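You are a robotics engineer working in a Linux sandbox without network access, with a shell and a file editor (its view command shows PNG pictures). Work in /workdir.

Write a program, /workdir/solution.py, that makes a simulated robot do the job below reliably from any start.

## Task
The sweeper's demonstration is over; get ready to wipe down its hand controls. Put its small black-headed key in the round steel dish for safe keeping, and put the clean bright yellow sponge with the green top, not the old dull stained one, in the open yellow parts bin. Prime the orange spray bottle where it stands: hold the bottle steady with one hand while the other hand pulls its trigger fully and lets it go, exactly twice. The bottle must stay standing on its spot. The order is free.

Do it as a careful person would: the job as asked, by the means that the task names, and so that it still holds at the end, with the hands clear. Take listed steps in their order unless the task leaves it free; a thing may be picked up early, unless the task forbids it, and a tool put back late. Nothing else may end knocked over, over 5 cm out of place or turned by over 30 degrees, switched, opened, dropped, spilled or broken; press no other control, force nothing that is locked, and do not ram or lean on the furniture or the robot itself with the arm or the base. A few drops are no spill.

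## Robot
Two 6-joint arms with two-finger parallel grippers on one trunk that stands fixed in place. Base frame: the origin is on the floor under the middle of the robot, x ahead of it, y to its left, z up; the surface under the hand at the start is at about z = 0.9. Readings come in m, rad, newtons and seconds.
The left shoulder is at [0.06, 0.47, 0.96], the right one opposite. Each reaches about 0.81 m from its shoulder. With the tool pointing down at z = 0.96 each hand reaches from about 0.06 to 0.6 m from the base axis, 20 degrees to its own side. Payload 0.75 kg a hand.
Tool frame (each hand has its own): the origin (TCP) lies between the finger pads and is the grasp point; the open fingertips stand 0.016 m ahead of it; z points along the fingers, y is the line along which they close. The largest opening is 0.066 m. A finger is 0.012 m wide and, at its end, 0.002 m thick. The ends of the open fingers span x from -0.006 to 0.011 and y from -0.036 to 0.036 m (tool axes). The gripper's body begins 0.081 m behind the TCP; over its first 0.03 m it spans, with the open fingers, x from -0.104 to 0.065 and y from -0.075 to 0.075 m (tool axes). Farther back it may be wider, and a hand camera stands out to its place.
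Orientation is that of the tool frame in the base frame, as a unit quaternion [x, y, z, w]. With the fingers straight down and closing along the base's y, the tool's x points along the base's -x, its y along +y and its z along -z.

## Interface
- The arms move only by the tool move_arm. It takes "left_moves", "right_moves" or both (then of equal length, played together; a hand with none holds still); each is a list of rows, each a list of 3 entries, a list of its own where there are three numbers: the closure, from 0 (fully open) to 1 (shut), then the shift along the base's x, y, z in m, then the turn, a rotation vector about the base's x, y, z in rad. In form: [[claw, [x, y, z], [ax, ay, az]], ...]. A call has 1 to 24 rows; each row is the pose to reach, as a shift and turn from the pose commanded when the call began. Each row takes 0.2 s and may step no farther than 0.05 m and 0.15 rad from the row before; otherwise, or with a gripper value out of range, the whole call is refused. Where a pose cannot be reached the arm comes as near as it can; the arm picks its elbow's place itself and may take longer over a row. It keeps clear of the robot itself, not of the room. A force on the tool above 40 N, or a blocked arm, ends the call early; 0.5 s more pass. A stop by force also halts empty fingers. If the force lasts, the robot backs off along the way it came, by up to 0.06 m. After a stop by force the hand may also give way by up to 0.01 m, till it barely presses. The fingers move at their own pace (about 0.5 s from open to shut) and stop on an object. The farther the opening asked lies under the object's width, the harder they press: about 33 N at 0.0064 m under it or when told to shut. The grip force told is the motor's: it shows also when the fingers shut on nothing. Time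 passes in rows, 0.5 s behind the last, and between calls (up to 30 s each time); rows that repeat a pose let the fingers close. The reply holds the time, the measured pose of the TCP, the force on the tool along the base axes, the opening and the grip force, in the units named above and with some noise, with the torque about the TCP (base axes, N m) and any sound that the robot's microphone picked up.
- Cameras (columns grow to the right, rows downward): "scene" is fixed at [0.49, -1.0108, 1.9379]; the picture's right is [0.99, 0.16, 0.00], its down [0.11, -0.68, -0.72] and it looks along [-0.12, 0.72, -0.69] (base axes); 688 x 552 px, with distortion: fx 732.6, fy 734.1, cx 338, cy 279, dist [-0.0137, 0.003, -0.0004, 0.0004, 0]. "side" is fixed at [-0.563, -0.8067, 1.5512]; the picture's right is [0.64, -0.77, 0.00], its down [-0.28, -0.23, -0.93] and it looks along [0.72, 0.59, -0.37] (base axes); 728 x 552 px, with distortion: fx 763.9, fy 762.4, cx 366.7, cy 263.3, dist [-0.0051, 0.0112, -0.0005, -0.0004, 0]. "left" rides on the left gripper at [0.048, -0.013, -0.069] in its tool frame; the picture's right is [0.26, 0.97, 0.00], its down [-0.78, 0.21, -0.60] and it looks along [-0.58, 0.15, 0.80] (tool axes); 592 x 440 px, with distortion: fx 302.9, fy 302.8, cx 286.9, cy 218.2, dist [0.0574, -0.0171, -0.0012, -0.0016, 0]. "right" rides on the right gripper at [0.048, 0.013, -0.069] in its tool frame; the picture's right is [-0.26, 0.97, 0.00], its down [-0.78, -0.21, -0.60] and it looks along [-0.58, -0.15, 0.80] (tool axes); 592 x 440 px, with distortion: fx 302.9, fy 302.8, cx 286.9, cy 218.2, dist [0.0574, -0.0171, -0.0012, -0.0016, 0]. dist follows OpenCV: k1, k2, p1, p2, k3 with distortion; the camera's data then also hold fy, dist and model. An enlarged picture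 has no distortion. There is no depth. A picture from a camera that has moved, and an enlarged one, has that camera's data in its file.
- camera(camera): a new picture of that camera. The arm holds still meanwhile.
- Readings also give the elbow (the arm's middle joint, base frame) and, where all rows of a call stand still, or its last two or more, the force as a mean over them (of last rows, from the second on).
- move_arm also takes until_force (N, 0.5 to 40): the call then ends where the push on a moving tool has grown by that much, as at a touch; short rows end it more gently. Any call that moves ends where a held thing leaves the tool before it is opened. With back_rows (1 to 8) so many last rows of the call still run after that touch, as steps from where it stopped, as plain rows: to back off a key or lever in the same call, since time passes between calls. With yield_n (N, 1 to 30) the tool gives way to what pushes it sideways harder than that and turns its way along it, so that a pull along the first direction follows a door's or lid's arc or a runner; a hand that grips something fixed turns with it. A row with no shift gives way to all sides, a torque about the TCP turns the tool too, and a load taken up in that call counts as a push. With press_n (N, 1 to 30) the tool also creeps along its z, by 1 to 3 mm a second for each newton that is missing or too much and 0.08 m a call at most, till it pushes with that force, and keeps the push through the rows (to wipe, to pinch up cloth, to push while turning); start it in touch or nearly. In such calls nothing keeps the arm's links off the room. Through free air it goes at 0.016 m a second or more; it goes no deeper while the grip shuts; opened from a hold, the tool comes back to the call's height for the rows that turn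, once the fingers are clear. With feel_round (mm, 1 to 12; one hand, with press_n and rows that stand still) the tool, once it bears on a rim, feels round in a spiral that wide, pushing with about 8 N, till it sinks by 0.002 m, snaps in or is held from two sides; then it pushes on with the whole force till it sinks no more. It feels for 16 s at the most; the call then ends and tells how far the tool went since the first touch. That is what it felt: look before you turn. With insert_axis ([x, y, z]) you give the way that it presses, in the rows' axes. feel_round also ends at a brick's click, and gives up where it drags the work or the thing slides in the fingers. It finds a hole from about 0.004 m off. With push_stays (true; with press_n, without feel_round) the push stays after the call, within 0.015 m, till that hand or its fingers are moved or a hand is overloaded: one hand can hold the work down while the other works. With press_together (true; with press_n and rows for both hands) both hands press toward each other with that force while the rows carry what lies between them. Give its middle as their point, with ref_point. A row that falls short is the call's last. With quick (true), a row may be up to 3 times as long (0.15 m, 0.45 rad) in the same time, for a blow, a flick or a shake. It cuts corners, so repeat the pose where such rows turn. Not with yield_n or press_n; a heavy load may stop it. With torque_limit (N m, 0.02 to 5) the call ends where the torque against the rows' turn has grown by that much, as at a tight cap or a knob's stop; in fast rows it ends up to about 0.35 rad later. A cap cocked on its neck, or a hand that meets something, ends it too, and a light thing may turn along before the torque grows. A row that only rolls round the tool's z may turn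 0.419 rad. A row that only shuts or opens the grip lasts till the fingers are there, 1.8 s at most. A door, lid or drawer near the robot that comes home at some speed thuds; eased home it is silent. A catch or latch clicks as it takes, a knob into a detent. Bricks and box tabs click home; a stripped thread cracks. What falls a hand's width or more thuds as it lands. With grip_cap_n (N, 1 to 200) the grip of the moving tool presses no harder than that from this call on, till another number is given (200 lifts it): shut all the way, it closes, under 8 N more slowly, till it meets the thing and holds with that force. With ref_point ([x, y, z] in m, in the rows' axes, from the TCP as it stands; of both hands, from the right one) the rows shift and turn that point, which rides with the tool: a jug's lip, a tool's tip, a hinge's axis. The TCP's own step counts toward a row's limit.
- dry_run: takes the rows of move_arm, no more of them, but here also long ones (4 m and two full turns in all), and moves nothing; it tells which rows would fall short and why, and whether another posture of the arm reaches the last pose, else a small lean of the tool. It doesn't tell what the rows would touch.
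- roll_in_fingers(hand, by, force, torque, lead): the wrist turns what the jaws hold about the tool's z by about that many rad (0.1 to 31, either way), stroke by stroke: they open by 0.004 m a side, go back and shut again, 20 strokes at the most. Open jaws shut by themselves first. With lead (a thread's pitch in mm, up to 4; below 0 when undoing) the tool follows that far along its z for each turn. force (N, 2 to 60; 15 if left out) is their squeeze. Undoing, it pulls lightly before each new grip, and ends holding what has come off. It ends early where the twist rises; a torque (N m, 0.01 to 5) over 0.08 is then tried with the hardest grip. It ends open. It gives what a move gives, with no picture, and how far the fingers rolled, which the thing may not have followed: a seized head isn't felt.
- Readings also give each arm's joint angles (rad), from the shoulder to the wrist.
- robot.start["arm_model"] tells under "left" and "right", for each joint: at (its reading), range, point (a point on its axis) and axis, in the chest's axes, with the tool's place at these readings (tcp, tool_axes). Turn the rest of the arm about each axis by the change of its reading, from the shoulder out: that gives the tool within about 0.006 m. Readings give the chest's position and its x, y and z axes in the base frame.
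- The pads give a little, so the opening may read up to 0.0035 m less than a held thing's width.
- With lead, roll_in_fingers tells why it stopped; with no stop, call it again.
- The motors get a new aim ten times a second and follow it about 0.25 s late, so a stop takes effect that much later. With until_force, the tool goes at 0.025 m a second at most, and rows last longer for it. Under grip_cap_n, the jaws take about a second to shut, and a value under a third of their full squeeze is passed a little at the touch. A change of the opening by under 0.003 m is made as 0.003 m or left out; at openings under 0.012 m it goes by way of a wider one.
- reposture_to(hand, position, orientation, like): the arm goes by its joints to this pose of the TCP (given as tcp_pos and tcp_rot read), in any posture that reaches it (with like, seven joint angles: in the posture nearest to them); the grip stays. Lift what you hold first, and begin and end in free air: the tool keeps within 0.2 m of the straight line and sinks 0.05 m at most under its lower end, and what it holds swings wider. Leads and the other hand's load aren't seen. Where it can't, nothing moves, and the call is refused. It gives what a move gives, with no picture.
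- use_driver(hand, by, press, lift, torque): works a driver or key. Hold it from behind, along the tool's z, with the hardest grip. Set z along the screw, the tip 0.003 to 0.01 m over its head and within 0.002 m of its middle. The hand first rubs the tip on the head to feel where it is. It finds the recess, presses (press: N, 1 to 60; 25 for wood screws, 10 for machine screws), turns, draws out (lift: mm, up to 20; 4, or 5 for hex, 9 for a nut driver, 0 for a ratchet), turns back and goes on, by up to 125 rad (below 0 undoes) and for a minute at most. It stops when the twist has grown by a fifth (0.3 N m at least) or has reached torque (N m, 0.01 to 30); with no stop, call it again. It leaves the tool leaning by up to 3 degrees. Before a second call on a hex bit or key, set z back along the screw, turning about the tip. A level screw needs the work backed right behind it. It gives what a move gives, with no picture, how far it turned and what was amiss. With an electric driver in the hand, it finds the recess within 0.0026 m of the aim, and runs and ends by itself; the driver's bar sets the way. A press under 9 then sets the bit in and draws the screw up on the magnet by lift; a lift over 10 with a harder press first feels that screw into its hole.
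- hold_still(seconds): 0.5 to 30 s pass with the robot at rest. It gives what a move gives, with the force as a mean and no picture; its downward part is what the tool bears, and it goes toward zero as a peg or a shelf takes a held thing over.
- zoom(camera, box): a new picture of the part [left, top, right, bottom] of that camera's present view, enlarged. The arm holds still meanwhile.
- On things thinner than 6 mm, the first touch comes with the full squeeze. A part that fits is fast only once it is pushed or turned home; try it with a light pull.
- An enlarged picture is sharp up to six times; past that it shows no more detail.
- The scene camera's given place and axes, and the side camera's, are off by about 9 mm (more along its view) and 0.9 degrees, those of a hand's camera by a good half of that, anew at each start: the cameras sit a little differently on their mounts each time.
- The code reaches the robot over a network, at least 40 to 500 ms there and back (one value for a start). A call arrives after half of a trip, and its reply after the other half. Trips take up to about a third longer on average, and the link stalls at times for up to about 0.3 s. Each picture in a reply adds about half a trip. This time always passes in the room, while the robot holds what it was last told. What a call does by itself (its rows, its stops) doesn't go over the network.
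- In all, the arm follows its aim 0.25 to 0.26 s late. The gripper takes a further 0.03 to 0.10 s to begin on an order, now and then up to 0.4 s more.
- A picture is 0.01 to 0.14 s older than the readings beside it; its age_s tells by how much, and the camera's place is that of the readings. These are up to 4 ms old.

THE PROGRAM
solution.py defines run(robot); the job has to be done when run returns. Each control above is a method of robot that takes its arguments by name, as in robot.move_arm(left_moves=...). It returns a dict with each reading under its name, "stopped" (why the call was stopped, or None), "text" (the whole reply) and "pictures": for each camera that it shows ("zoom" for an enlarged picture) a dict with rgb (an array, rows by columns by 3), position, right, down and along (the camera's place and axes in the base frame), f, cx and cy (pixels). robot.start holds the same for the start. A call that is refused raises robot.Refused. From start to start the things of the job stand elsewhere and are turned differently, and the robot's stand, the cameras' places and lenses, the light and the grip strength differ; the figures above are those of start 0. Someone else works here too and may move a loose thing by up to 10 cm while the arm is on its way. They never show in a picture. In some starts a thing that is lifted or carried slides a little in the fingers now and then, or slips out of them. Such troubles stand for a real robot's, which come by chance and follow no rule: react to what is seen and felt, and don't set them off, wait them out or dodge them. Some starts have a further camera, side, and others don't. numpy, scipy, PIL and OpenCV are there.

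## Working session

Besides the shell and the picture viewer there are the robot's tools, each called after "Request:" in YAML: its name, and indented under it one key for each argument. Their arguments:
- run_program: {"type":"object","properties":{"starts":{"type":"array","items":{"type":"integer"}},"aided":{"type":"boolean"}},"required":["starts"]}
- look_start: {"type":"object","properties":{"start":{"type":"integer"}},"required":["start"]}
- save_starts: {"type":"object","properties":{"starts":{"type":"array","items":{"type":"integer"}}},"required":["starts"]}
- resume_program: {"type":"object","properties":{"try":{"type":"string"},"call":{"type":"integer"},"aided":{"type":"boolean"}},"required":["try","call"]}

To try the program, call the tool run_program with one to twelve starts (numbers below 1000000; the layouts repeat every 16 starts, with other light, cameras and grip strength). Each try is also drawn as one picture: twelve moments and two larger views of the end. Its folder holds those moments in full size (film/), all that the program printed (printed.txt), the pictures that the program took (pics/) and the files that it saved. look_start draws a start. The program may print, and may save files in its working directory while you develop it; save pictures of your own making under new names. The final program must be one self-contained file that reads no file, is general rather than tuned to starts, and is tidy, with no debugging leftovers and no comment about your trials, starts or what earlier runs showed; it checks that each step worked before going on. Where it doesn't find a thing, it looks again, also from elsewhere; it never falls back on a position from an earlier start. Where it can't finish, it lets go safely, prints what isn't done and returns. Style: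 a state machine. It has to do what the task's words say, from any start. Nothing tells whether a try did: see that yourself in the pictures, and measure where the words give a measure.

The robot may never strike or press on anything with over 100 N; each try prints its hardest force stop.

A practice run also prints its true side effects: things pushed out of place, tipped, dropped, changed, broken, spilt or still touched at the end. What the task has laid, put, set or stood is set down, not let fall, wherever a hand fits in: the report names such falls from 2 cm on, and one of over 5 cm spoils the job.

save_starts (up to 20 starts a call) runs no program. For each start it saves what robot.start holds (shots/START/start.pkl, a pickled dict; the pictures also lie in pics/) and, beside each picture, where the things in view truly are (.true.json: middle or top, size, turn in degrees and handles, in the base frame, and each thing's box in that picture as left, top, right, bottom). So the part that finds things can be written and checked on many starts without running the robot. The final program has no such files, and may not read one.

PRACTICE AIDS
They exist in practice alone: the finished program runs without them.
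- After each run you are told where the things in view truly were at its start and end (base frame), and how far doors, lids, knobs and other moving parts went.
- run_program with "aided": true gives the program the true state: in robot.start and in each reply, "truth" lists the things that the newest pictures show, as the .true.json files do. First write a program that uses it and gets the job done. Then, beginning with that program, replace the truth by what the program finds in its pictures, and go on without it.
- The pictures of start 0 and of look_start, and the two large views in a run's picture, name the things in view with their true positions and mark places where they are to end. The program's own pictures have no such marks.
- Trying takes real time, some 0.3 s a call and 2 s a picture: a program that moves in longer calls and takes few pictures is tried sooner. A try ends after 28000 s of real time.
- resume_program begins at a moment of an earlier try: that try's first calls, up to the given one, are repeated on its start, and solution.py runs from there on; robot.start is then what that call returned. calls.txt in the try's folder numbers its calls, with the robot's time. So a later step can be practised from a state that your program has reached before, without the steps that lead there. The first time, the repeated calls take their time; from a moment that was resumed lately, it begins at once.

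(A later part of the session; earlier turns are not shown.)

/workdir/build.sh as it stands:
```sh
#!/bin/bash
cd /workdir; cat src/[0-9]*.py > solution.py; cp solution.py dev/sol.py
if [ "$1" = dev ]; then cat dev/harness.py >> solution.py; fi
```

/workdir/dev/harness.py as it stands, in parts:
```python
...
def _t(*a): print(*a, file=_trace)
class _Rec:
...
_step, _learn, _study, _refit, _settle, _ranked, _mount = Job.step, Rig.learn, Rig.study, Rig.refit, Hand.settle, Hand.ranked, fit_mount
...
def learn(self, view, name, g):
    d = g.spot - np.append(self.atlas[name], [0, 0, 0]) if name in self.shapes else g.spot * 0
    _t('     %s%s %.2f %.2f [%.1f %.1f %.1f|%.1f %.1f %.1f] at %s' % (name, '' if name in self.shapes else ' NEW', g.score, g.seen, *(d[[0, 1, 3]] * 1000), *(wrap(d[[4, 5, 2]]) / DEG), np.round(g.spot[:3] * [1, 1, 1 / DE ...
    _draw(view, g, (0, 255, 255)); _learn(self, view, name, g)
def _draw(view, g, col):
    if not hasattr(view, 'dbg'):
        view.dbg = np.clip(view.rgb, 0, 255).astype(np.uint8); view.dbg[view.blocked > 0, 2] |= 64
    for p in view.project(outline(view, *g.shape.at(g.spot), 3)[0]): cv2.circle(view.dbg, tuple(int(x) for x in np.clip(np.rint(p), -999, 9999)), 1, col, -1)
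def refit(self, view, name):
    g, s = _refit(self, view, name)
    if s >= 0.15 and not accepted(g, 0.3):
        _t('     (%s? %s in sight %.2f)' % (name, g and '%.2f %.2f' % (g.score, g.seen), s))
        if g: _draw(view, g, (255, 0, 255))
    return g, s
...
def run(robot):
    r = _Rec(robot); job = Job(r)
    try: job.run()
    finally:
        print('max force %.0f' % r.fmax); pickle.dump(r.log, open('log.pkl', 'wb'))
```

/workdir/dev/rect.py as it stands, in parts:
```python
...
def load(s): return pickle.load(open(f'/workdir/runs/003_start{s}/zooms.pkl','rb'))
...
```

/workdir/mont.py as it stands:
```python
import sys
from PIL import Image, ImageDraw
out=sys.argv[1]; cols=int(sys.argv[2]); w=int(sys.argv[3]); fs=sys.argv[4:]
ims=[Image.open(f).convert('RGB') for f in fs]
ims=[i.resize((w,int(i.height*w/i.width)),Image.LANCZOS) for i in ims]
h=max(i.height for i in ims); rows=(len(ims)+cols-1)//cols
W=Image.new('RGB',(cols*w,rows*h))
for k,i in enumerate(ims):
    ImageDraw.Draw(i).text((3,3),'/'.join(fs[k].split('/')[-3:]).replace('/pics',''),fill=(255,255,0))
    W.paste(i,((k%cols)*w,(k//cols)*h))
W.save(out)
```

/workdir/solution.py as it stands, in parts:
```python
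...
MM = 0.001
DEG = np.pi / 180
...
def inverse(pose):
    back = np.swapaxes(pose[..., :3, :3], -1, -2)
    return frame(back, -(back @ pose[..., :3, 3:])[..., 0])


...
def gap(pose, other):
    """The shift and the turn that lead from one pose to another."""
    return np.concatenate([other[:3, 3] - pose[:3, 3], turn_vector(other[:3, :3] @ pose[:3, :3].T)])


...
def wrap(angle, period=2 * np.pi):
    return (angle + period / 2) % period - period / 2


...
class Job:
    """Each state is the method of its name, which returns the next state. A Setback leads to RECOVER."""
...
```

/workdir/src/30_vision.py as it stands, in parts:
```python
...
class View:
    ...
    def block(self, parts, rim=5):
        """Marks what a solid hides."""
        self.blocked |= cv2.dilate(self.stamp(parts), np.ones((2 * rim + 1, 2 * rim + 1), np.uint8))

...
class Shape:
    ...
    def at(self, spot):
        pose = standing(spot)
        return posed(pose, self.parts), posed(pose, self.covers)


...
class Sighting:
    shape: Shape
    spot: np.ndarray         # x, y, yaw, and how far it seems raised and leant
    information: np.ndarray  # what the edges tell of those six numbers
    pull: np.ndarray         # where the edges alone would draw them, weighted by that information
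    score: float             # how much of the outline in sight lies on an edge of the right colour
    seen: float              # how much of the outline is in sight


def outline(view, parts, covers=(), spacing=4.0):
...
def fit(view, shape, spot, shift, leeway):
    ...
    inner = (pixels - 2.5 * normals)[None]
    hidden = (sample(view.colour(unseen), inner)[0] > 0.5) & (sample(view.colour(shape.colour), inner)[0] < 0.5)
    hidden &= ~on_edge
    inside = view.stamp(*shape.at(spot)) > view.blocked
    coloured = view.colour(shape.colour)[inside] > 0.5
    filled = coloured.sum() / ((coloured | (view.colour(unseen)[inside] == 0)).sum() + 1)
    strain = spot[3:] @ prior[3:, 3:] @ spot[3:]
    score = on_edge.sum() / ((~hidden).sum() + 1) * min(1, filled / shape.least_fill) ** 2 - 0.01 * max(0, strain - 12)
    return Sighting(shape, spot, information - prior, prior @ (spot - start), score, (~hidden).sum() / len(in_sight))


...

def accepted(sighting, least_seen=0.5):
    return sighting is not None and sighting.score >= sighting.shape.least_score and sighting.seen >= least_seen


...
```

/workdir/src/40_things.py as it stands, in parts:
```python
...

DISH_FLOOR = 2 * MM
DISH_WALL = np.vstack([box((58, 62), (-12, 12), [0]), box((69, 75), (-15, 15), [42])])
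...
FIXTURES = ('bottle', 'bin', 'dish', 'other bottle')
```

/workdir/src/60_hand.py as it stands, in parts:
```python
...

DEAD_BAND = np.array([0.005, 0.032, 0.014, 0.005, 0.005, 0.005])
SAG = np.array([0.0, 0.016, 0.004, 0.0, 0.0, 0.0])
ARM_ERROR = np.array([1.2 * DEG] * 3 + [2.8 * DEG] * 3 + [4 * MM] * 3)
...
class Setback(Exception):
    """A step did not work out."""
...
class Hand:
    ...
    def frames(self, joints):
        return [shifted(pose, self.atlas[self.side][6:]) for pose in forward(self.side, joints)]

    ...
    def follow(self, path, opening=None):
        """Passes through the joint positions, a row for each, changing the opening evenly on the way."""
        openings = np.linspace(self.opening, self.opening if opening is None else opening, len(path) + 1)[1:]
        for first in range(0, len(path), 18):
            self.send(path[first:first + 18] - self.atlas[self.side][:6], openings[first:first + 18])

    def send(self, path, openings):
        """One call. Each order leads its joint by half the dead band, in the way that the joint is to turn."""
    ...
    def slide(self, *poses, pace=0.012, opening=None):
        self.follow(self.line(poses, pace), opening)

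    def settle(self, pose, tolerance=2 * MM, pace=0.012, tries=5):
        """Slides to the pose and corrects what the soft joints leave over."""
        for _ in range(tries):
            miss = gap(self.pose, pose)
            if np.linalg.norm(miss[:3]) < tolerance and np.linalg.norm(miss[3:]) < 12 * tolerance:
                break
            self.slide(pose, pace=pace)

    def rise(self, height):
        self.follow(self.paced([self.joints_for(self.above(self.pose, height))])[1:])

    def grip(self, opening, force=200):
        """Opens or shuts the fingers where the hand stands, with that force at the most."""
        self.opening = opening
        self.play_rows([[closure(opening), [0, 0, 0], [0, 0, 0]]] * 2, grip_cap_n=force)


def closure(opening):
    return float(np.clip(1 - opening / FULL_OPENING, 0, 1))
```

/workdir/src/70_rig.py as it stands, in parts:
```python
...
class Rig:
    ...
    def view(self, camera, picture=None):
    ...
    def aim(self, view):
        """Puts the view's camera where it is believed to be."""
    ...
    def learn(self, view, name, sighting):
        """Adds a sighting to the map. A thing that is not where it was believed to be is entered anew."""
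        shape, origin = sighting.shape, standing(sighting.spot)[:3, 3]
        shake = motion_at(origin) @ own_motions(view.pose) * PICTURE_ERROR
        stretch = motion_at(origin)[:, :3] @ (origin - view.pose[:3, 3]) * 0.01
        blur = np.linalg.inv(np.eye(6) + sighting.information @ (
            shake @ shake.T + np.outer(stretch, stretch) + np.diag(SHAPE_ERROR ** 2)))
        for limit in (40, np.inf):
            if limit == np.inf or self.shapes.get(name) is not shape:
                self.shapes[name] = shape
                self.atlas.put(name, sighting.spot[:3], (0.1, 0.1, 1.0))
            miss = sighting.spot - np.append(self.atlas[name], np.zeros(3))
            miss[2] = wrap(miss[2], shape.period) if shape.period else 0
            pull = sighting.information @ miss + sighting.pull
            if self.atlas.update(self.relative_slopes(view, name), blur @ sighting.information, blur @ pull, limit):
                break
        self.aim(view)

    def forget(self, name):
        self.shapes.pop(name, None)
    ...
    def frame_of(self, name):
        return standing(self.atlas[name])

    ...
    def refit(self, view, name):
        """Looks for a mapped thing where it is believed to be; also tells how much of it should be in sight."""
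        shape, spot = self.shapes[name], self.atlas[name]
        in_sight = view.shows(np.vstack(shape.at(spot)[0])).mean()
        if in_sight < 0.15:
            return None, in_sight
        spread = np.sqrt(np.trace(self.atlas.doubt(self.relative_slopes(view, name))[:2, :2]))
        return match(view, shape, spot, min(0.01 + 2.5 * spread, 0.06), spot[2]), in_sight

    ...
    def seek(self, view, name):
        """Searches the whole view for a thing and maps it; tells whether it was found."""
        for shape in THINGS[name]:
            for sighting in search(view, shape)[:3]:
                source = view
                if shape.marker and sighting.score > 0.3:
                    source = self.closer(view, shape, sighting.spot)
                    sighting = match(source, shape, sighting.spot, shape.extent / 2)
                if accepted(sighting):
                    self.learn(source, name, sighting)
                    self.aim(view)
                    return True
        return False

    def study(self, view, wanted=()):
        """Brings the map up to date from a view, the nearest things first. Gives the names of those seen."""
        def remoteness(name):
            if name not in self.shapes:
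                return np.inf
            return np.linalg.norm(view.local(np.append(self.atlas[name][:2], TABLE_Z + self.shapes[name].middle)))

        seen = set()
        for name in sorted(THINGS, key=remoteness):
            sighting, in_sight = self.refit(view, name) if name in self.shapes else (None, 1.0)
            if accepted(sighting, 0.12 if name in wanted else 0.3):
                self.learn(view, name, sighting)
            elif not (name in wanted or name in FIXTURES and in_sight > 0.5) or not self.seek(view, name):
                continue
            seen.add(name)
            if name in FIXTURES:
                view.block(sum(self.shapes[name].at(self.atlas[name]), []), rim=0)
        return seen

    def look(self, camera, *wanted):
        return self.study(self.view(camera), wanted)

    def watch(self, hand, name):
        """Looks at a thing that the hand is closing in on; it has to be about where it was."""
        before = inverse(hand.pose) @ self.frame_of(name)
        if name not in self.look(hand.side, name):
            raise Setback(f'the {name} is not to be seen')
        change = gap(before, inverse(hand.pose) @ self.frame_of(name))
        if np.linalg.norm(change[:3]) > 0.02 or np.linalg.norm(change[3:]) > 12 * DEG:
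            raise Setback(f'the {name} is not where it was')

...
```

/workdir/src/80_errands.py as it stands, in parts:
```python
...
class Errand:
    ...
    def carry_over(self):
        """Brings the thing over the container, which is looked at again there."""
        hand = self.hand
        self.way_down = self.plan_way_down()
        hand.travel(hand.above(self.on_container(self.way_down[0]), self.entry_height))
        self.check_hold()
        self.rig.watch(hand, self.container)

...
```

```bash
cd /workdir && python - <<'E'
import re
def sub(f,a,b,n=1):
    s=open(f).read(); assert a in s,(f,a); open(f,'w').write(s.replace(a,b) if n==0 else s.replace(a,b,n))
f='src/60_hand.py'
sub(f,'''DEAD_BAND = np.array([0.005, 0.032, 0.014, 0.005, 0.005, 0.005])
SAG = np.array([0.0, 0.016, 0.004, 0.0, 0.0, 0.0])''','''DEAD_BAND = np.array([0.005, 0.044, 0.017, 0.005, 0.005, 0.005])
SAG = np.array([0.0, 0.019, 0.007, 0.0, 0.0, 0.0])''')
sub(f,'''        for _ in range(tries):
            miss = gap(self.pose, pose)
            if np.linalg.norm(miss[:3]) < tolerance and np.linalg.norm(miss[3:]) < 12 * tolerance:
                break
            self.slide(pose, pace=pace)
''','''        for _ in range(tries):
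            miss = gap(np.eye(4), inverse(self.pose) @ pose)
            aside = np.linalg.norm(miss[:2])
            if aside > 7 * MM or abs(miss[2]) > 2 * tolerance or np.linalg.norm(miss[3:]) > 3 * DEG:
                self.slide(pose, pace=pace)
            elif aside > tolerance:
                self.nudge(miss)
            else:
                break

    def nudge(self, miss):
        """A small step in the tool's axes, by the waist and the wrist alone, which have the least friction."""
        free, weights = [0, 3, 4, 5], np.array([1, 1, 0.3, 0.03, 0.03, 0.03])
        slopes = np.array([gap(np.eye(4), inverse(self.pose) @ self.frames(self.joints + MM * step)[0]) / MM
                           for step in np.eye(6)[free]])
        joints = self.joints
        joints[free] += np.linalg.lstsq((slopes * weights).T, miss * weights, rcond=None)[0]
        self.follow([joints])
''')
sub(f,'''        openings = np.linspace(self.opening, self.opening if opening is None else opening, len(path) + 1)[1:]
        for first in range(0, len(path), 18):
            self.send(path[first:first + 18] - self.atlas[self.side][:6], openings[first:first + 18])''','''        path = np.array(path) - self.atlas[self.side][:6]
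        openings = np.linspace(self.opening, self.opening if opening is None else opening, len(path) + 1)[1:]
        for first in range(0, len(path), 18):
            self.send(path[first:first + 18], openings[first:first + 18])''')
sub('src/40_things.py','DISH_FLOOR = 2 * MM','DISH_FLOOR = 14 * MM')
f='src/30_vision.py'
sub(f,'''    seen: float              # how much of the outline is in sight
''','''    seen: float              # how much of the outline is in sight
    support: float           # the length of those edges, in pixels
''')
sub(f,'''    return Sighting(shape, spot, information - prior, prior @ (spot - start), score, (~hidden).sum() / len(in_sight))''','''    return Sighting(shape, spot, information - prior, prior @ (spot - start), score,
                    (~hidden).sum() / len(in_sight), on_edge.sum() * spacing)''')
sub(f,'''def accepted(sighting, least_seen=0.5):
    return sighting is not None and sighting.score >= sighting.shape.least_score and sighting.seen >= least_seen
''','''def convincing(sighting):
    """Whether a sighting can stand by itself."""
    return sighting is not None and sighting.score >= sighting.shape.least_score and sighting.seen >= 0.5


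def plausible(sighting):
    """Whether a sighting will do for a thing that was expected there."""
    return sighting is not None and (sighting.score >= sighting.shape.least_score and sighting.seen >= 0.3
                                     or sighting.score >= 0.4 and sighting.support >= 150)
''')
f='src/70_rig.py'
sub(f,'''        """Adds a sighting to the map. A thing that is not where it was believed to be is entered anew."""''','''        """Adds a sighting to the map, unless it disagrees with it; a convincing one is then entered anew."""''')
sub(f,'''        for limit in (40, np.inf):
''','''        for limit in (40, np.inf) if convincing(sighting) else (25,):
''')
sub(f,'''blur @ pull, limit):
                break
        self.aim(view)
''','''blur @ pull, limit):
                self.aim(view)
                return True
        return False
''')
sub(f,'''                if accepted(sighting):''','''                if convincing(sighting):''')
sub(f,'''            if accepted(sighting, 0.12 if name in wanted else 0.3):
                self.learn(view, name, sighting)
            elif not (name in wanted or name in FIXTURES and in_sight > 0.5) or not self.seek(view, name):
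                continue
            seen.add(name)
            if name in FIXTURES:
                view.block(sum(self.shapes[name].at(self.atlas[name]), []), rim=0)
''','''            missed = name in wanted or name in FIXTURES and in_sight > 0.5
            if plausible(sighting) and self.learn(view, name, sighting) or missed and self.seek(view, name):
                seen.add(name)
                if name in FIXTURES:
                    view.block(sum(self.shapes[name].at(self.atlas[name]), []), rim=0)
''')
sub(f,'''        if in_sight < 0.15:
            return None, in_sight''','''        if in_sight < 0.1:
            return None, in_sight''')
sub(f,'''    def watch(self, hand, name):
        """Looks at a thing that the hand is closing in on; it has to be about where it was."""
        before = inverse(hand.pose) @ self.frame_of(name)
        if name not in self.look(hand.side, name):
            raise Setback(f'the {name} is not to be seen')
        change = gap(before, inverse(hand.pose) @ self.frame_of(name))
''','''    def watch(self, hand, name, cameras=()):
        """Looks at a thing that the hand is closing in on; it has to be about where it was."""
        before = inverse(hand.pose) @ self.frame_of(name)
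        if not any(name in self.look(camera, name) for camera in (hand.side, *cameras)):
            raise Setback(f'the {name} is not to be seen')
        change = gap(before, inverse(hand.pose) @ self.frame_of(name))
        change[5] = wrap(change[5], np.pi) if self.shapes[name].period else 0
''')
sub('src/80_errands.py','self.rig.watch(hand, self.container)','self.rig.watch(hand, self.container, self.rig.fixed_cameras)')
f='dev/harness.py'
sub(f,'''    _t('     %s%s %.2f %.2f [%.1f %.1f %.1f|%.1f %.1f %.1f] at %s' % (name, '' if name in self.shapes else ' NEW', g.score, g.seen, *(d[[0, 1, 3]] * 1000), *(wrap(d[[4, 5, 2]]) / DEG), np.round(g.spot[:3] * [1, 1, 1 / DEG], 3)))
    _draw(view, g, (0, 255, 255)); _learn(self, view, name, g)''','''    new = name not in self.shapes; _draw(view, g, (0, 255, 255)); ok = _learn(self, view, name, g)
    _t('     %s%s %.2f %.2f %.0f [%.1f %.1f %.1f|%.1f %.1f %.1f] at %.3f %.3f %.0f %s' % (name, ' NEW' * new, g.score, g.seen, g.support, *(d[[0, 1, 3]] * 1000), *(wrap(d[[4, 5, 2]]) / DEG), *g.spot[:2], wrap(g.spot[2]) / DEG, '' if ok else 'GATED'))
    return ok''')
sub(f,'''    if s >= 0.15 and not accepted(g, 0.3):
        _t('     (%s? %s in sight %.2f)' % (name, g and '%.2f %.2f' % (g.score, g.seen), s))''','''    if s >= 0.1 and not plausible(g):
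        _t('     (%s? %s in sight %.2f)' % (name, g and '%.2f %.2f %.0f' % (g.score, g.seen, g.support), s))''')
sub(f,'''    r = _Rec(robot); job = Job(r)
''','''    r = _Rec(robot); job = Job(r)
    if ONLY: job.chores = [job.chores[k] for k in ONLY]; Job.PATIENCE = 2
''')
sub('build.sh','''if [ "$1" = dev ]; then cat dev/harness.py >> solution.py; fi''','''if [ "$1" = dev ]; then cat dev/harness.py >> solution.py; echo "ONLY = [$2]" >> solution.py; fi''')
E
./build.sh dev 2
```

```text
(no output)
```

Request:
run_program:
  starts: [0,8]

```text
start 0: the program ran to its end; ended at 117 s after 49 calls; force stops 0; side effects: none; picture: runs/011_start0/film.png
truly, at the start (base frame, m): sweeper key middle [0.37, 0.099, 0.903], turned -180.0 degrees; steel parts dish middle [0.366, 0.245, 0.921], turned 78.0 degrees; sponge middle [0.35, -0.114, 0.916]; parts bin middle [0.404, -0.361, 0.962], turned 154.0 degrees; degreaser spray middle [0.574, 0.002, 1.035], turned -62.0 degrees; degreaser spray trigger middle [0.557, 0.035, 1.125], turned to -0.0 degrees (shut 0.0, open 20.0); glass cleaner spray trigger middle [0.586, -0.533, 1.125], turned to -0.0 degrees (shut 0.0, open 20.0); glass cleaner spray middle [0.62, -0.52, 1.035], turned 20.0 degrees; measuring jug middle [0.64, 0.52, 0.972], turned -80.0 degrees
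truly, at the end (base frame, m): sweeper key middle [0.37, 0.099, 0.903], turned -180.0 degrees; steel parts dish middle [0.366, 0.245, 0.921], turned 78.0 degrees; sponge middle [0.35, -0.114, 0.916]; parts bin middle [0.404, -0.361, 0.962], turned 154.0 degrees; degreaser spray middle [0.574, 0.002, 1.035], turned -62.0 degrees; degreaser spray trigger middle [0.557, 0.035, 1.125], turned to -0.0 degrees (shut 0.0, open 20.0); glass cleaner spray trigger middle [0.586, -0.533, 1.125], turned to -0.0 degrees (shut 0.0, open 20.0); glass cleaner spray middle [0.62, -0.52, 1.035], turned 20.0 degrees; measuring jug middle [0.64, 0.52, 0.972], turned -80.0 degrees
truly, parts that move: degreaser spray trigger turns from 0 (shut) to 20 (open) degrees: -0 at the start, -0 to -0 on the way, -0 at the end; glass cleaner spray trigger turns from 0 (shut) to 20 (open) degrees: -0 at the start, -0 to -0 on the way, -0 at the end
HOLD_BOTTLE: the bottle is not to be seen
HOLD_BOTTLE: the bottle is not to be seen
NOT DONE: the bottle is primed by two full pulls.
max force 22

start 8: the program ran to its end; ended at 158 s after 103 calls; force stops 0; side effects: none; picture: runs/011_start8/film.png
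truly, at the start (base frame, m): sweeper key middle [0.52, 0.149, 0.903], turned -180.0 degrees; steel parts dish middle [0.562, 0.313, 0.921], turned -66.0 degrees; sponge middle [0.49, -0.164, 0.916]; parts bin middle [0.543, -0.396, 0.962], turned -37.0 degrees; degreaser spray middle [0.56, 0.01, 1.035], turned 72.0 degrees; degreaser spray trigger middle [0.549, -0.025, 1.125], turned to -0.0 degrees (shut 0.0, open 20.0); glass cleaner spray trigger middle [0.736, -0.483, 1.125], turned to -0.0 degrees (shut 0.0, open 20.0)
truly, at the end (base frame, m): sweeper key middle [0.52, 0.149, 0.903], turned -180.0 degrees; steel parts dish middle [0.562, 0.313, 0.921], turned -66.0 degrees; sponge middle [0.49, -0.164, 0.916]; parts bin middle [0.543, -0.396, 0.962], turned -37.0 degrees; degreaser spray middle [0.562, 0.006, 1.035], turned 71.0 degrees; degreaser spray trigger middle [0.55, -0.029, 1.125], turned to -0.0 degrees (shut 0.0, open 20.0); glass cleaner spray trigger middle [0.736, -0.483, 1.125], turned to -0.0 degrees (shut 0.0, open 20.0)
truly, parts that move: degreaser spray trigger turns from 0 (shut) to 20 (open) degrees: -0 at the start, -0 to 20 on the way, -0 at the end; glass cleaner spray trigger turns from 0 (shut) to 20 (open) degrees: -0 at the start, -0 to -0 on the way, -0 at the end
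PULL: the right hand was stopped in row 3 (right hand): the held thing left the tool; the commanded pose is now the measured one
Done: the bottle is primed by two full pulls.
max force 34
```

```bash
cd /workdir && awk '/HOLD_BOTTLE/{c++} c>=1' runs/011_start8/trace.txt | grep -v "other bottle\| bin \|sponge\|dish" | cut -c1-190 | head -150; awk '/HOLD_BOTTLE/{c++} c==1' runs/011_start0/trace.txt | cut -c1-200 | head -20
```

```text
== HOLD_BOTTLE Priming at call 17, 23 s
  #18 r 2 rows tcp [ 0.304 -0.466  1.24 ] w 66.0 g 0 F 12 q [ 0.03 -0.47  1.44 -0.01  1.76  0.02]  
  #19 r 18 rows tcp [ 0.507 -0.277  1.228] w 66.0 g 0 F 19 q [ 0.71  0.04  1.31 -0.92  1.17  1.04]  
  #20 r 13 rows tcp [ 0.486 -0.012  1.128] w 66.0 g 0 F 17 q [ 1.06  0.44  1.25 -1.41  0.86  1.58]  
  #21 camera right
     bottle 0.83 0.13 530 [0.6 -4.3 -2.2|0.0 0.2 -0.0] at 0.564 0.013 -109 
  #22 l 2 rows tcp [0.306 0.454 1.241] w 66.0 g 0 F 4 q [-0.02 -0.48  1.45 -0.06  1.74 -0.05]  
  #23 l 18 rows tcp [0.495 0.189 1.152] w 66.0 g 0 F 19 q [-0.22  0.32  1.25 -1.18  1.4  -0.86]  
  #24 l 9 rows tcp [0.576 0.102 1.073] w 66.0 g 0 F 23 q [-0.32  0.72  1.14 -1.74  1.21 -1.28]  
  #25 camera left
     bottle 0.77 0.77 705 [3.4 4.6 -3.8|0.1 -0.4 0.4] at 0.567 0.022 -108 
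  #26 l 4 rows tcp [0.577 0.063 1.064] w 66.0 g 0 F 24 q [-0.39  0.78  1.07 -1.78  1.13 -1.28]  
  #27 l 1 rows tcp [0.577 0.064 1.06 ] w 66.0 g 0 F 19 q [-0.39  0.78  1.08 -1.79  1.13 -1.26]  
  #28 l 2 rows tcp [0.574 0.066 1.073] w 66.0 g 0 F 16 q [-0.39  0.75  1.08 -1.77  1.13 -1.28]  
     settle miss (tool) [1.6 0.7 0.3]
  #29 camera left
     bottle 0.69 0.70 725 [0.7 0.1 -0.5|0.1 -0.0 -1.1] at 0.564 0.018 -110 
  #30 l 4 rows tcp [0.574 0.036 1.078] w 66.0 g 0 F 27 q [-0.44  0.81  0.96 -1.76  1.09 -1.32]  
  #31 l 1 rows tcp [0.574 0.035 1.074] w 66.0 g 0 F 26 q [-0.44  0.82  0.95 -1.74  1.09 -1.35]  
     settle miss (tool) [ 0.3 -0.2 -0.4]
  #32 l 2 rows tcp [0.575 0.034 1.073] w 41.2 g 20 F 4 q [-0.44  0.82  0.95 -1.74  1.08 -1.35]  
== REACH_TRIGGER Priming at call 32, 48 s
  #33 camera right
     bottle 0.81 0.13 500 [1.6 -0.4 0.0|0.1 0.1 0.7] at 0.565 0.017 -108 
  #34 r 3 rows tcp [ 0.519 -0.012  1.117] w 66.0 g 0 F 24 q [ 1.    0.52  1.17 -1.38  0.8   1.53]  
  #35 r 1 rows tcp [ 0.52  -0.011  1.123] w 66.0 g 0 F 23 q [ 1.    0.52  1.15 -1.4   0.81  1.54]  
     settle miss (tool) [ 0.9 -1.7 -0.7]
  #36 camera right
     bottle 0.91 0.06 635 [0.6 -0.8 0.2|-0.1 0.1 0.4] at 0.564 0.017 -108 
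  #37 r 1 rows tcp [ 0.532 -0.009  1.12 ] w 66.0 g 0 F 24 q [ 0.98  0.55  1.1  -1.36  0.78  1.5 ]  
  #38 r 1 rows tcp [ 0.532 -0.009  1.12 ] w 66.0 g 0 F 10 q [ 0.98  0.55  1.1  -1.35  0.78  1.48]  
  #39 r 1 rows tcp [ 0.532 -0.012  1.119] w 66.0 g 0 F 12 q [ 0.99  0.55  1.09 -1.35  0.8   1.49]  
     settle miss (tool) [-0.3  0.2 -0.9]
  #40 camera right
     bottle 0.92 0.06 700 [0.1 0.1 0.2|0.0 0.1 0.5] at 0.564 0.017 -108 
  #41 r 6 rows tcp [ 0.56  -0.005  1.112] w 66.0 g 0 F 26 q [ 0.94  0.64  0.97 -1.3   0.76  1.41]  
  #42 r 1 rows tcp [ 0.559 -0.004  1.114] w 66.0 g 0 F 27 q [ 0.95  0.64  0.96 -1.3   0.77  1.41]  
     settle miss (tool) [-0.4 -0.5 -1.3]
  #43 camera right
     bottle 0.65 0.06 505 [0.9 -0.3 0.3|0.0 0.0 -0.1] at 0.564 0.017 -108 
== PULL Priming at call 43, 56 s
     settle miss (tool) [-0.8 -0.9 -0.9]
  #44 r 3 rows tcp [ 5.610e-01 -1.000e-03  1.116e+00] w 54.6 g 8 F 19 q [ 0.95  0.65  0.93 -1.28  0.77  1.4 ] stopped in row 3 (right hand): the held thing left the tool; the commanded pose 
!! setback
== RECOVER Priming at call 44, 58 s
== LET_GO Priming at call 44, 58 s
  #45 r 2 rows tcp [ 5.610e-01 -1.000e-03  1.116e+00] w 65.7 g 0 F 2 q [ 0.95  0.65  0.93 -1.28  0.77  1.4 ]  
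  #46 r 10 rows tcp [ 0.484 -0.02   1.144] w 65.7 g 0 F 24 q [ 1.05  0.4   1.27 -1.4   0.83  1.56]  
  #47 l 2 rows tcp [0.574 0.034 1.073] w 66.0 g 0 F 11 q [-0.44  0.82  0.95 -1.74  1.08 -1.34]  
  #48 l 10 rows tcp [0.574 0.112 1.084] w 66.0 g 0 F 26 q [-0.31  0.67  1.2  -1.78  1.21 -1.23]  
  #49 l 18 rows tcp [0.414 0.32  1.211] w 66.0 g 0 F 15 q [-0.08 -0.07  1.3  -0.66  1.62 -0.41]  
  #50 l 9 rows tcp [0.309 0.459 1.239] w 66.0 g 0 F 15 q [ 0.02 -0.47  1.45 -0.08  1.73 -0.01]  
  #51 r 18 rows tcp [ 0.462 -0.395  1.23 ] w 65.7 g 0 F 14 q [ 0.46 -0.14  1.35 -0.59  1.37  0.67]  
  #52 r 12 rows tcp [ 0.304 -0.471  1.24 ] w 65.7 g 0 F 15 q [-0.01 -0.48  1.45  0.01  1.75  0.  ]  
== CHOOSE Priming at call 52, 80 s
== PLAN_PRIMING Priming at call 52, 80 s
  #53 l 2 rows tcp [0.307 0.46  1.238] w 66.0 g 0 F 9 q [ 0.02 -0.48  1.46 -0.07  1.74 -0.01]  
     plan left cost 0.86 own 0.80 clear [50.] q [-1.04  0.1   0.97  0.5   1.56  0.34] 0.0s
  #54 l 16 rows tcp [0.363 0.135 1.238] w 66.0 g 0 F 23 q [-1.01  0.1   0.96  0.4   1.55  0.35]  
  #55 camera left
     bottle 0.96 1.00 585 [1.5 -3.0 1.7|0.0 0.1 0.0] at 0.565 0.014 -108 
  #56 l 15 rows tcp [0.309 0.456 1.243] w 66.0 g 0 F 14 q [ 0.   -0.47  1.44 -0.07  1.73 -0.  ]  
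  #57 r 2 rows tcp [ 0.302 -0.471  1.239] w 65.7 g 0 F 7 q [-0.01 -0.48  1.45  0.01  1.76  0.  ]  
     plan right cost 0.87 own 0.80 clear [50.] q [0.44 0.04 1.15 0.63 1.34 0.77] 0.0s
  #58 r 11 rows tcp [ 0.417 -0.18   1.24 ] w 65.7 g 0 F 21 q [0.43 0.03 1.16 0.63 1.36 0.78]  
  #59 camera right
     bottle 0.88 1.00 403 [-1.2 -0.7 -0.4|0.0 0.2 -0.8] at 0.562 0.017 -109 
  #60 r 11 rows tcp [ 0.303 -0.465  1.243] w 65.7 g 0 F 15 q [-0.01 -0.47  1.44  0.03  1.77  0.02]  
     plan right cost 0.32 own 0.03 clear [50. 50. 50.] q [ 1.01  0.78  0.87 -1.62  1.01 -1.48] 0.0s
     plan left cost 0.16 own 0.00 clear [31. 46. 43.] q [-0.5   0.67  1.16 -1.79  0.89 -1.23] 0.2s
     plan left cost 0.16 own 0.01 clear [50. 50. 50.] q [-0.99  0.68  1.06  1.71  0.9   1.35] 0.0s
     plan right cost 0.16 own 0.00 clear [25. 36. 36.] q [0.58 0.69 1.15 1.89 0.72 1.16] 0.2s
== HOLD_BOTTLE Priming at call 60, 96 s
  #61 r 2 rows tcp [ 0.303 -0.466  1.242] w 65.7 g 0 F 16 q [-0.01 -0.47  1.44  0.03  1.77  0.01]  
  #62 r 18 rows tcp [ 0.507 -0.275  1.225] w 65.7 g 0 F 20 q [ 0.71  0.08  1.24 -0.87  1.25  1.02]  
  #63 r 13 rows tcp [ 0.487 -0.013  1.129] w 65.7 g 0 F 6 q [ 1.08  0.51  1.14 -1.36  0.99  1.54]  
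  #64 camera right
     bottle 0.92 0.13 585 [-1.3 -0.3 0.3|-0.1 0.0 0.0] at 0.563 0.017 -108 
  #65 l 2 rows tcp [0.308 0.457 1.242] w 66.0 g 0 F 6 q [ 0.   -0.48  1.45 -0.07  1.73 -0.  ]  
  #66 l 18 rows tcp [0.496 0.19  1.151] w 66.0 g 0 F 13 q [-0.21  0.31  1.27 -1.19  1.38 -0.82]  
  #67 l 9 rows tcp [0.575 0.107 1.072] w 66.0 g 0 F 22 q [-0.32  0.7   1.2  -1.78  1.2  -1.22]  
  #68 camera left
     bottle 0.76 0.77 685 [-0.6 0.4 -1.1|0.1 0.3 -0.4] at 0.563 0.017 -109 
  #69 l 4 rows tcp [0.576 0.063 1.07 ] w 66.0 g 0 F 24 q [-0.4   0.76  1.08 -1.79  1.12 -1.27]  
  #70 l 1 rows tcp [0.577 0.063 1.074] w 66.0 g 0 F 22 q [-0.4   0.77  1.07 -1.81  1.13 -1.25]  
     settle miss (tool) [-0.  2. -2.]
  #71 camera left
     bottle 0.71 0.68 750 [0.8 0.5 0.1|0.1 -0.0 -0.9] at 0.565 0.017 -109 
  #72 l 4 rows tcp [0.577 0.035 1.07 ] w 66.0 g 0 F 27 q [-0.44  0.83  0.96 -1.78  1.09 -1.32]  
  #73 l 1 rows tcp [0.577 0.034 1.075] w 66.0 g 0 F 26 q [-0.44  0.84  0.94 -1.79  1.09 -1.32]  
     settle miss (tool) [-0.4  1.3 -1.1]
  #74 l 2 rows tcp [0.577 0.033 1.076] w 39.7 g 19 F 14 q [-0.44  0.84  0.94 -1.8   1.09 -1.31]  
== REACH_TRIGGER Priming at call 74, 120 s
  #75 camera right
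     bottle 0.95 0.14 570 [2.1 -0.9 0.6|0.0 0.0 0.4] at 0.566 0.016 -108 
  #76 r 3 rows tcp [ 0.52  -0.011  1.12 ] w 65.7 g 0 F 25 q [ 1.03  0.58  1.03 -1.34  0.94  1.48]  
     settle miss (tool) [-2.5  1.  -2.5]
  #77 camera right
     bottle 0.95 0.07 670 [1.0 -0.6 0.0|-0.0 -0.0 -0.0] at 0.566 0.016 -108 
  #78 r 1 rows tcp [ 0.532 -0.009  1.116] w 65.7 g 0 F 26 q [ 1.01  0.61  0.99 -1.31  0.92  1.45]  
  #79 r 1 rows tcp [ 0.533 -0.008  1.118] w 65.7 g 0 F 27 q [ 1.01  0.62  0.97 -1.32  0.93  1.45]  
  #80 r 1 rows tcp [ 0.533 -0.009  1.12 ] w 65.7 g 0 F 10 q [ 1.01  0.62  0.97 -1.34  0.93  1.47]  
     settle miss (tool) [ 0.7 -0.4 -1.6]
  #81 camera right
     bottle 0.83 0.06 630 [0.1 -0.3 -0.1|-0.0 0.0 -0.3] at 0.565 0.016 -108 
  #82 r 6 rows tcp [ 0.56  -0.005  1.112] w 65.7 g 0 F 30 q [ 0.97  0.71  0.84 -1.28  0.91  1.38]  
  #83 r 1 rows tcp [ 0.56  -0.006  1.113] w 65.7 g 0 F 19 q [ 0.97  0.71  0.83 -1.28  0.91  1.39]  
     settle miss (tool) [-0.2 -0.3 -2.2]
  #84 camera right
     bottle 0.70 0.06 520 [0.9 -0.3 0.2|0.0 -0.0 -2.3] at 0.566 0.016 -111 
== PULL Priming at call 84, 127 s
     settle miss (tool) [-0.5 -0.6 -2. ]
  #85 r 3 rows tcp [ 0.562 -0.002  1.113] w 53.9 g 10 F 29 q [ 0.97  0.74  0.78 -1.25  0.92  1.36]  heard: click
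  #86 r 2 rows tcp [ 5.610e-01 -1.000e-03  1.113e+00] w 50.5 g 24 F 19 q [ 0.98  0.74  0.78 -1.25  0.92  1.36]  
  #87 camera right
== RELEASE Priming at call 87, 130 s
  #88 r 4 rows tcp [ 0.56  -0.006  1.111] w 66.0 g 0 F 34 q [ 0.97  0.72  0.83 -1.27  0.91  1.37]  
  #89 r 1 rows tcp [ 0.561 -0.007  1.114] w 66.0 g 0 F 34 q [ 0.97  0.72  0.83 -1.29  0.92  1.4 ]  
     settle miss (tool) [-0.8 -0.1 -1.7]
  #90 camera right
     bottle 0.72 0.06 545 [-0.4 0.0 0.3|-0.0 -0.0 -2.4] at 0.565 0.016 -111 
== PULL Priming at call 90, 132 s
     settle miss (tool) [-1.  -0.1 -2. ]
  #91 r 3 rows tcp [ 0.559 -0.004  1.114] w 53.6 g 14 F 34 q [ 0.98  0.73  0.79 -1.26  0.93  1.36]  heard: click
  #92 r 2 rows tcp [ 0.559 -0.002  1.113] w 50.5 g 25 F 32 q [ 0.98  0.74  0.78 -1.25  0.94  1.36]  
  #93 camera right
== RELEASE Priming at call 93, 135 s
  #94 r 3 rows tcp [ 0.558 -0.006  1.116] w 65.7 g 0 F 34 q [ 0.98  0.71  0.82 -1.28  0.92  1.37]  
     settle miss (tool) [ 1.3 -0.6  0.9]
  #95 camera right
     bottle 0.74 0.06 530 [-1.5 -0.6 0.1|0.0 -0.0 -1.5] at 0.563 0.016 -111 
== LET_GO Priming at call 95, 136 s
  #96 r 2 rows tcp [ 0.558 -0.007  1.117] w 65.7 g 0 F 34 q [ 0.98  0.71  0.83 -1.28  0.92  1.38]  
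  #97 r 10 rows tcp [ 0.486 -0.014  1.133] w 65.7 g 0 F 27 q [ 1.09  0.51  1.12 -1.35  1.01  1.52]  
  #98 l 2 rows tcp [0.576 0.032 1.076] w 66.0 g 0 F 6 q [-0.45  0.84  0.94 -1.8   1.1  -1.31]  
  #99 l 10 rows tcp [0.58  0.111 1.069] w 66.0 g 0 F 25 q [-0.31  0.72  1.16 -1.76  1.22 -1.24]  
  #100 l 18 rows tcp [0.421 0.321 1.205] w 66.0 g 0 F 18 q [-0.08 -0.06  1.3  -0.65  1.6  -0.42]  
  #101 l 9 rows tcp [0.309 0.461 1.24 ] w 66.0 g 0 F 11 q [ 0.03 -0.47  1.45 -0.09  1.73 -0.  ]  
  #102 r 18 rows tcp [ 0.47  -0.369  1.234] w 65.7 g 0 F 20 q [ 0.52 -0.08  1.29 -0.65  1.4   0.74]  
  #103 r 13 rows tcp [ 0.305 -0.469  1.238] w 65.7 g 0 F 15 q [-0.   -0.48  1.45  0.    1.75  0.01]  
== CHOOSE Priming at call 103, 158 s
== FINISH NoneType at call 103, 158 s
== HOLD_BOTTLE Priming at call 17, 26 s
  #18 r 2 rows tcp [ 0.307 -0.47   1.245] w 66.0 g 0 F 10 q [ 0.05 -0.46  1.42 -0.07  1.76  0.02]  
  #19 r 18 rows tcp [ 0.53  -0.287  1.199] w 66.0 g 0 F 19 q [ 0.65  0.11  1.28 -0.85  1.18  0.9 ]  
  #20 r 12 rows tcp [0.489 0.009 1.13 ] w 66.0 g 0 F 22 q [ 1.06  0.48  1.21 -1.43  0.77  1.51]  
  #21 camera right
     bottle 0.98 0.12 715 [-3.5 -1.7 -1.8|-0.2 -0.0 0.2] at 0.577 0.002 117 
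  #22 l 2 rows tcp [0.302 0.459 1.237] w 66.0 g 0 F 4 q [-0.04 -0.47  1.45 -0.    1.77 -0.  ]  
  #23 l 18 rows tcp [0.455 0.195 1.16 ] w 66.0 g 0 F 12 q [-0.25  0.14  1.42 -1.07  1.33  1.21]  
  #24 l 14 rows tcp [0.558 0.067 1.044] w 66.0 g 0 F 14 q [-0.44  0.61  1.4  -1.93  0.94  2.15]  
  #25 camera left
     bottle 0.49 0.20 415 [4.6 9.2 7.1|-0.3 -0.5 179.7] at 0.584 0.013 -64 GATED
     other bottle 0.48 0.33 66 [-1.6 11.7 8.9|-0.5 -0.2 -0.0] at 0.625 -0.510 17 
!! setback
== RECOVER Priming at call 25, 45 s
== LET_GO Priming at call 25, 45 s
  #26 l 18 rows tcp [0.431 0.252 1.166] w 66.0 g 0 F 11 q [-0.2  -0.01  1.46 -0.81  1.4   0.92]  
  #27 l 13 rows tcp [0.301 0.464 1.232] w 66.0 g 0 F 15 q [-0.02 -0.48  1.48 -0.01  1.75  0.  ]  
  #28 r 18 rows tcp [ 0.48  -0.394  1.21 ] w 66.0 g 0 F 18 q [ 0.44 -0.08  1.36 -0.6   1.34  0.6 ]  
  #29 r 12 rows tcp [ 0.309 -0.475  1.237] w 66.0 g 0 F 15 q [ 0.02 -0.47  1.46 -0.06  1.74 -0.01]  
== CHOOSE Priming at call 29, 61 s
```

View /workdir/runs/011_start8/film.png

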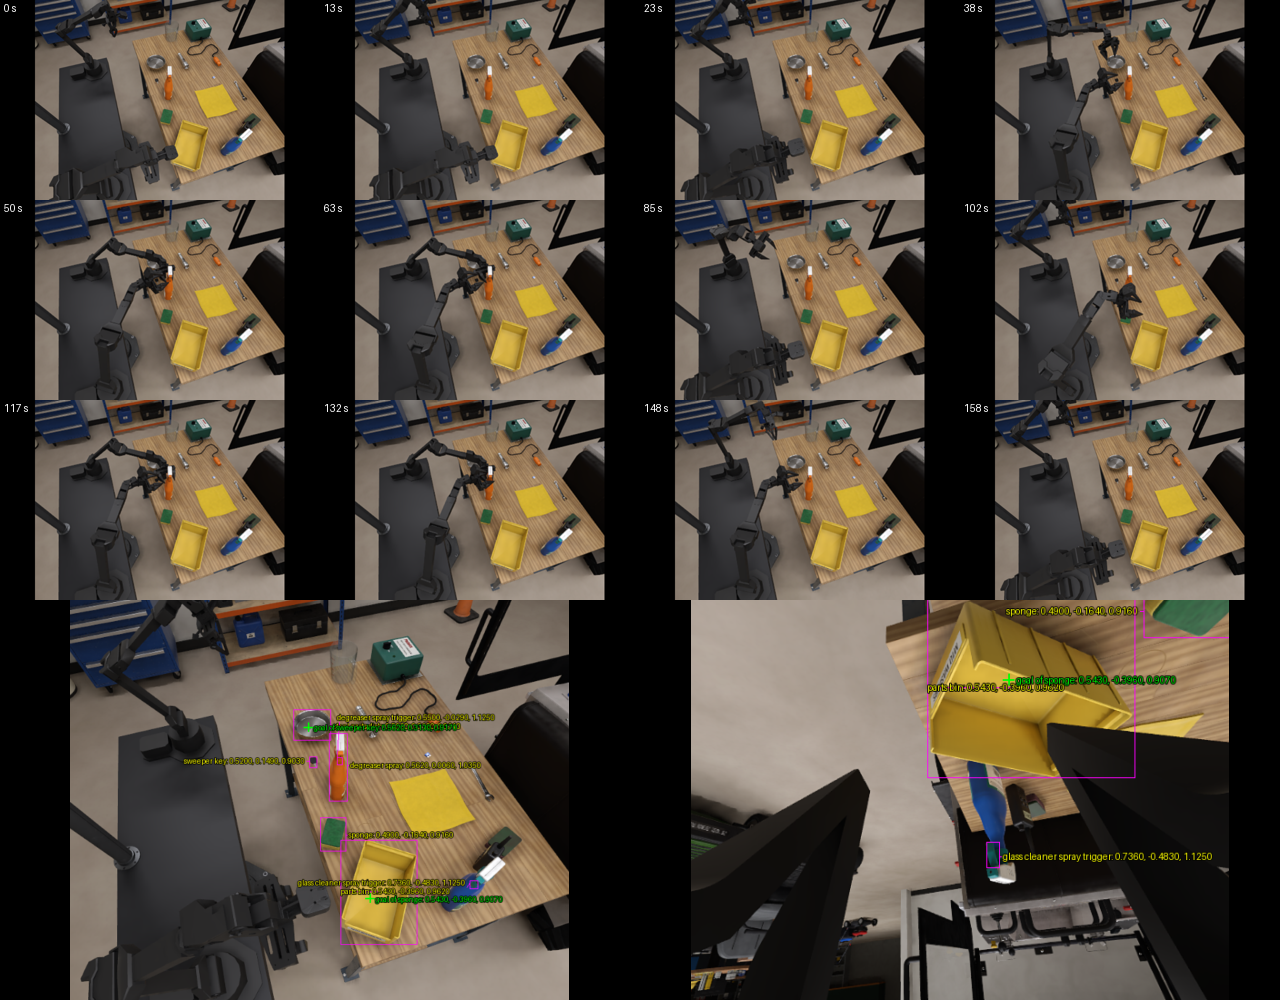

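```bash
cd /workdir && python - <<'E'
import pickle
log=pickle.load(open('runs/011_start8/log.pkl','rb'))
print({k:v for k,v in log[84][2].items() if 'left' not in k and 'right' not in k})
print(log[43][2]['text'])
E
ls runs/011_start8/pics/*right.png | tail -8; python mont.py /tmp/m.png 2 592 $(ls runs/011_start8/pics/*right.png | tail -5 | head -4)
```

```text
{'stopped': None, 'text': "clock: 128.8\nleft_tcp_pos: [0.5769, 0.0329, 1.076]\nleft_tcp_rot: [0.496, -0.45, 0.537, 0.513]\nleft_force: [-7.2, 3.1, 1.1]\nleft_torque: [0.07, -0.03, -0.02]\nleft_gripper_width: 0.0397\nleft_grip_force: 19.6\nleft_joint angles: [0.443, 0.838, 0.0, 0.937, 1.798, 1.094, 1.309]\nleft_elbow: [0.2971, 0.3571, 1.1159]\nright_tcp_pos: [0.5615, -0.0025, 1.1129]\nright_tcp_rot: [-0.024, 0.78, 0.034, 0.624]\nright_force: [-15.4, -25.1, -0.5]\nright_torque: [0.16, -0.18, 0.39]\nright_gripper_width: 0.0539\nright_grip_force: 9.6\nright_joint angles: [0.972, 0.74, 0.0, 0.782, -1.251, 0.923, 1.356]\nright_elbow: [0.199, -0.267, 1.1419]\nright joints allow a turn about the tool's z of: [1.571, -4.363]\nchest position: [-0.0002, 0.0, 0.96]\nchest axes: [[1.0, 0.0, 0.0001], [0.0, 1.0, 0.0], [-0.0001, 0.0, 1.0]]\nheard: click", 'clock': 128.8, 'chest position': [-0.0002, 0.0, 0.96], 'chest axes': [[1.0, 0.0, 0.0001], [0.0, 1.0, 0.0], [-0.0001, 0.0, 1.0]], 'heard': 'click'}
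clock: 57.9
left_tcp_pos: [0.5758, 0.0351, 1.0737]
left_tcp_rot: [0.511, -0.459, 0.524, 0.503]
left_force: [3.1, -0.3, 0.4]
left_torque: [0.01, -0.05, -0.22]
left_gripper_width: 0.0412
left_grip_force: 19.4
left_joint angles: [0.44, 0.819, 0.0, 0.951, 1.745, 1.08, 1.346]
left_elbow: [0.2952, 0.3591, 1.122]
right_tcp_pos: [0.5608, -0.0009, 1.1156]
right_tcp_rot: [-0.067, 0.775, 0.072, 0.625]
right_force: [-9.6, -15.9, -0.3]
right_torque: [0.09, -0.17, 0.46]
right_gripper_width: 0.0546
right_grip_force: 8.0
right_joint angles: [0.948, 0.654, 0.0, 0.93, -1.278, 0.766, 1.395]
right_elbow: [0.1939, -0.2829, 1.162]
right joints allow a turn about the tool's z of: [1.571, -4.363]
chest position: [-0.0002, 0.0, 0.96]
chest axes: [[1.0, 0.0, 0.0001], [0.0, 1.0, 0.0], [-0.0001, 0.0, 1.0]]
heard: click
stopped in row 3 (right hand): the held thing left the tool; the commanded pose is now the measured one
runs/011_start8/pics/092_right.png
runs/011_start8/pics/094_right.png
runs/011_start8/pics/099_right.png
runs/011_start8/pics/102_right.png
runs/011_start8/pics/105_right.png
runs/011_start8/pics/109_right.png
runs/011_start8/pics/112_right.png
runs/011_start8/pics/114_right.png
```

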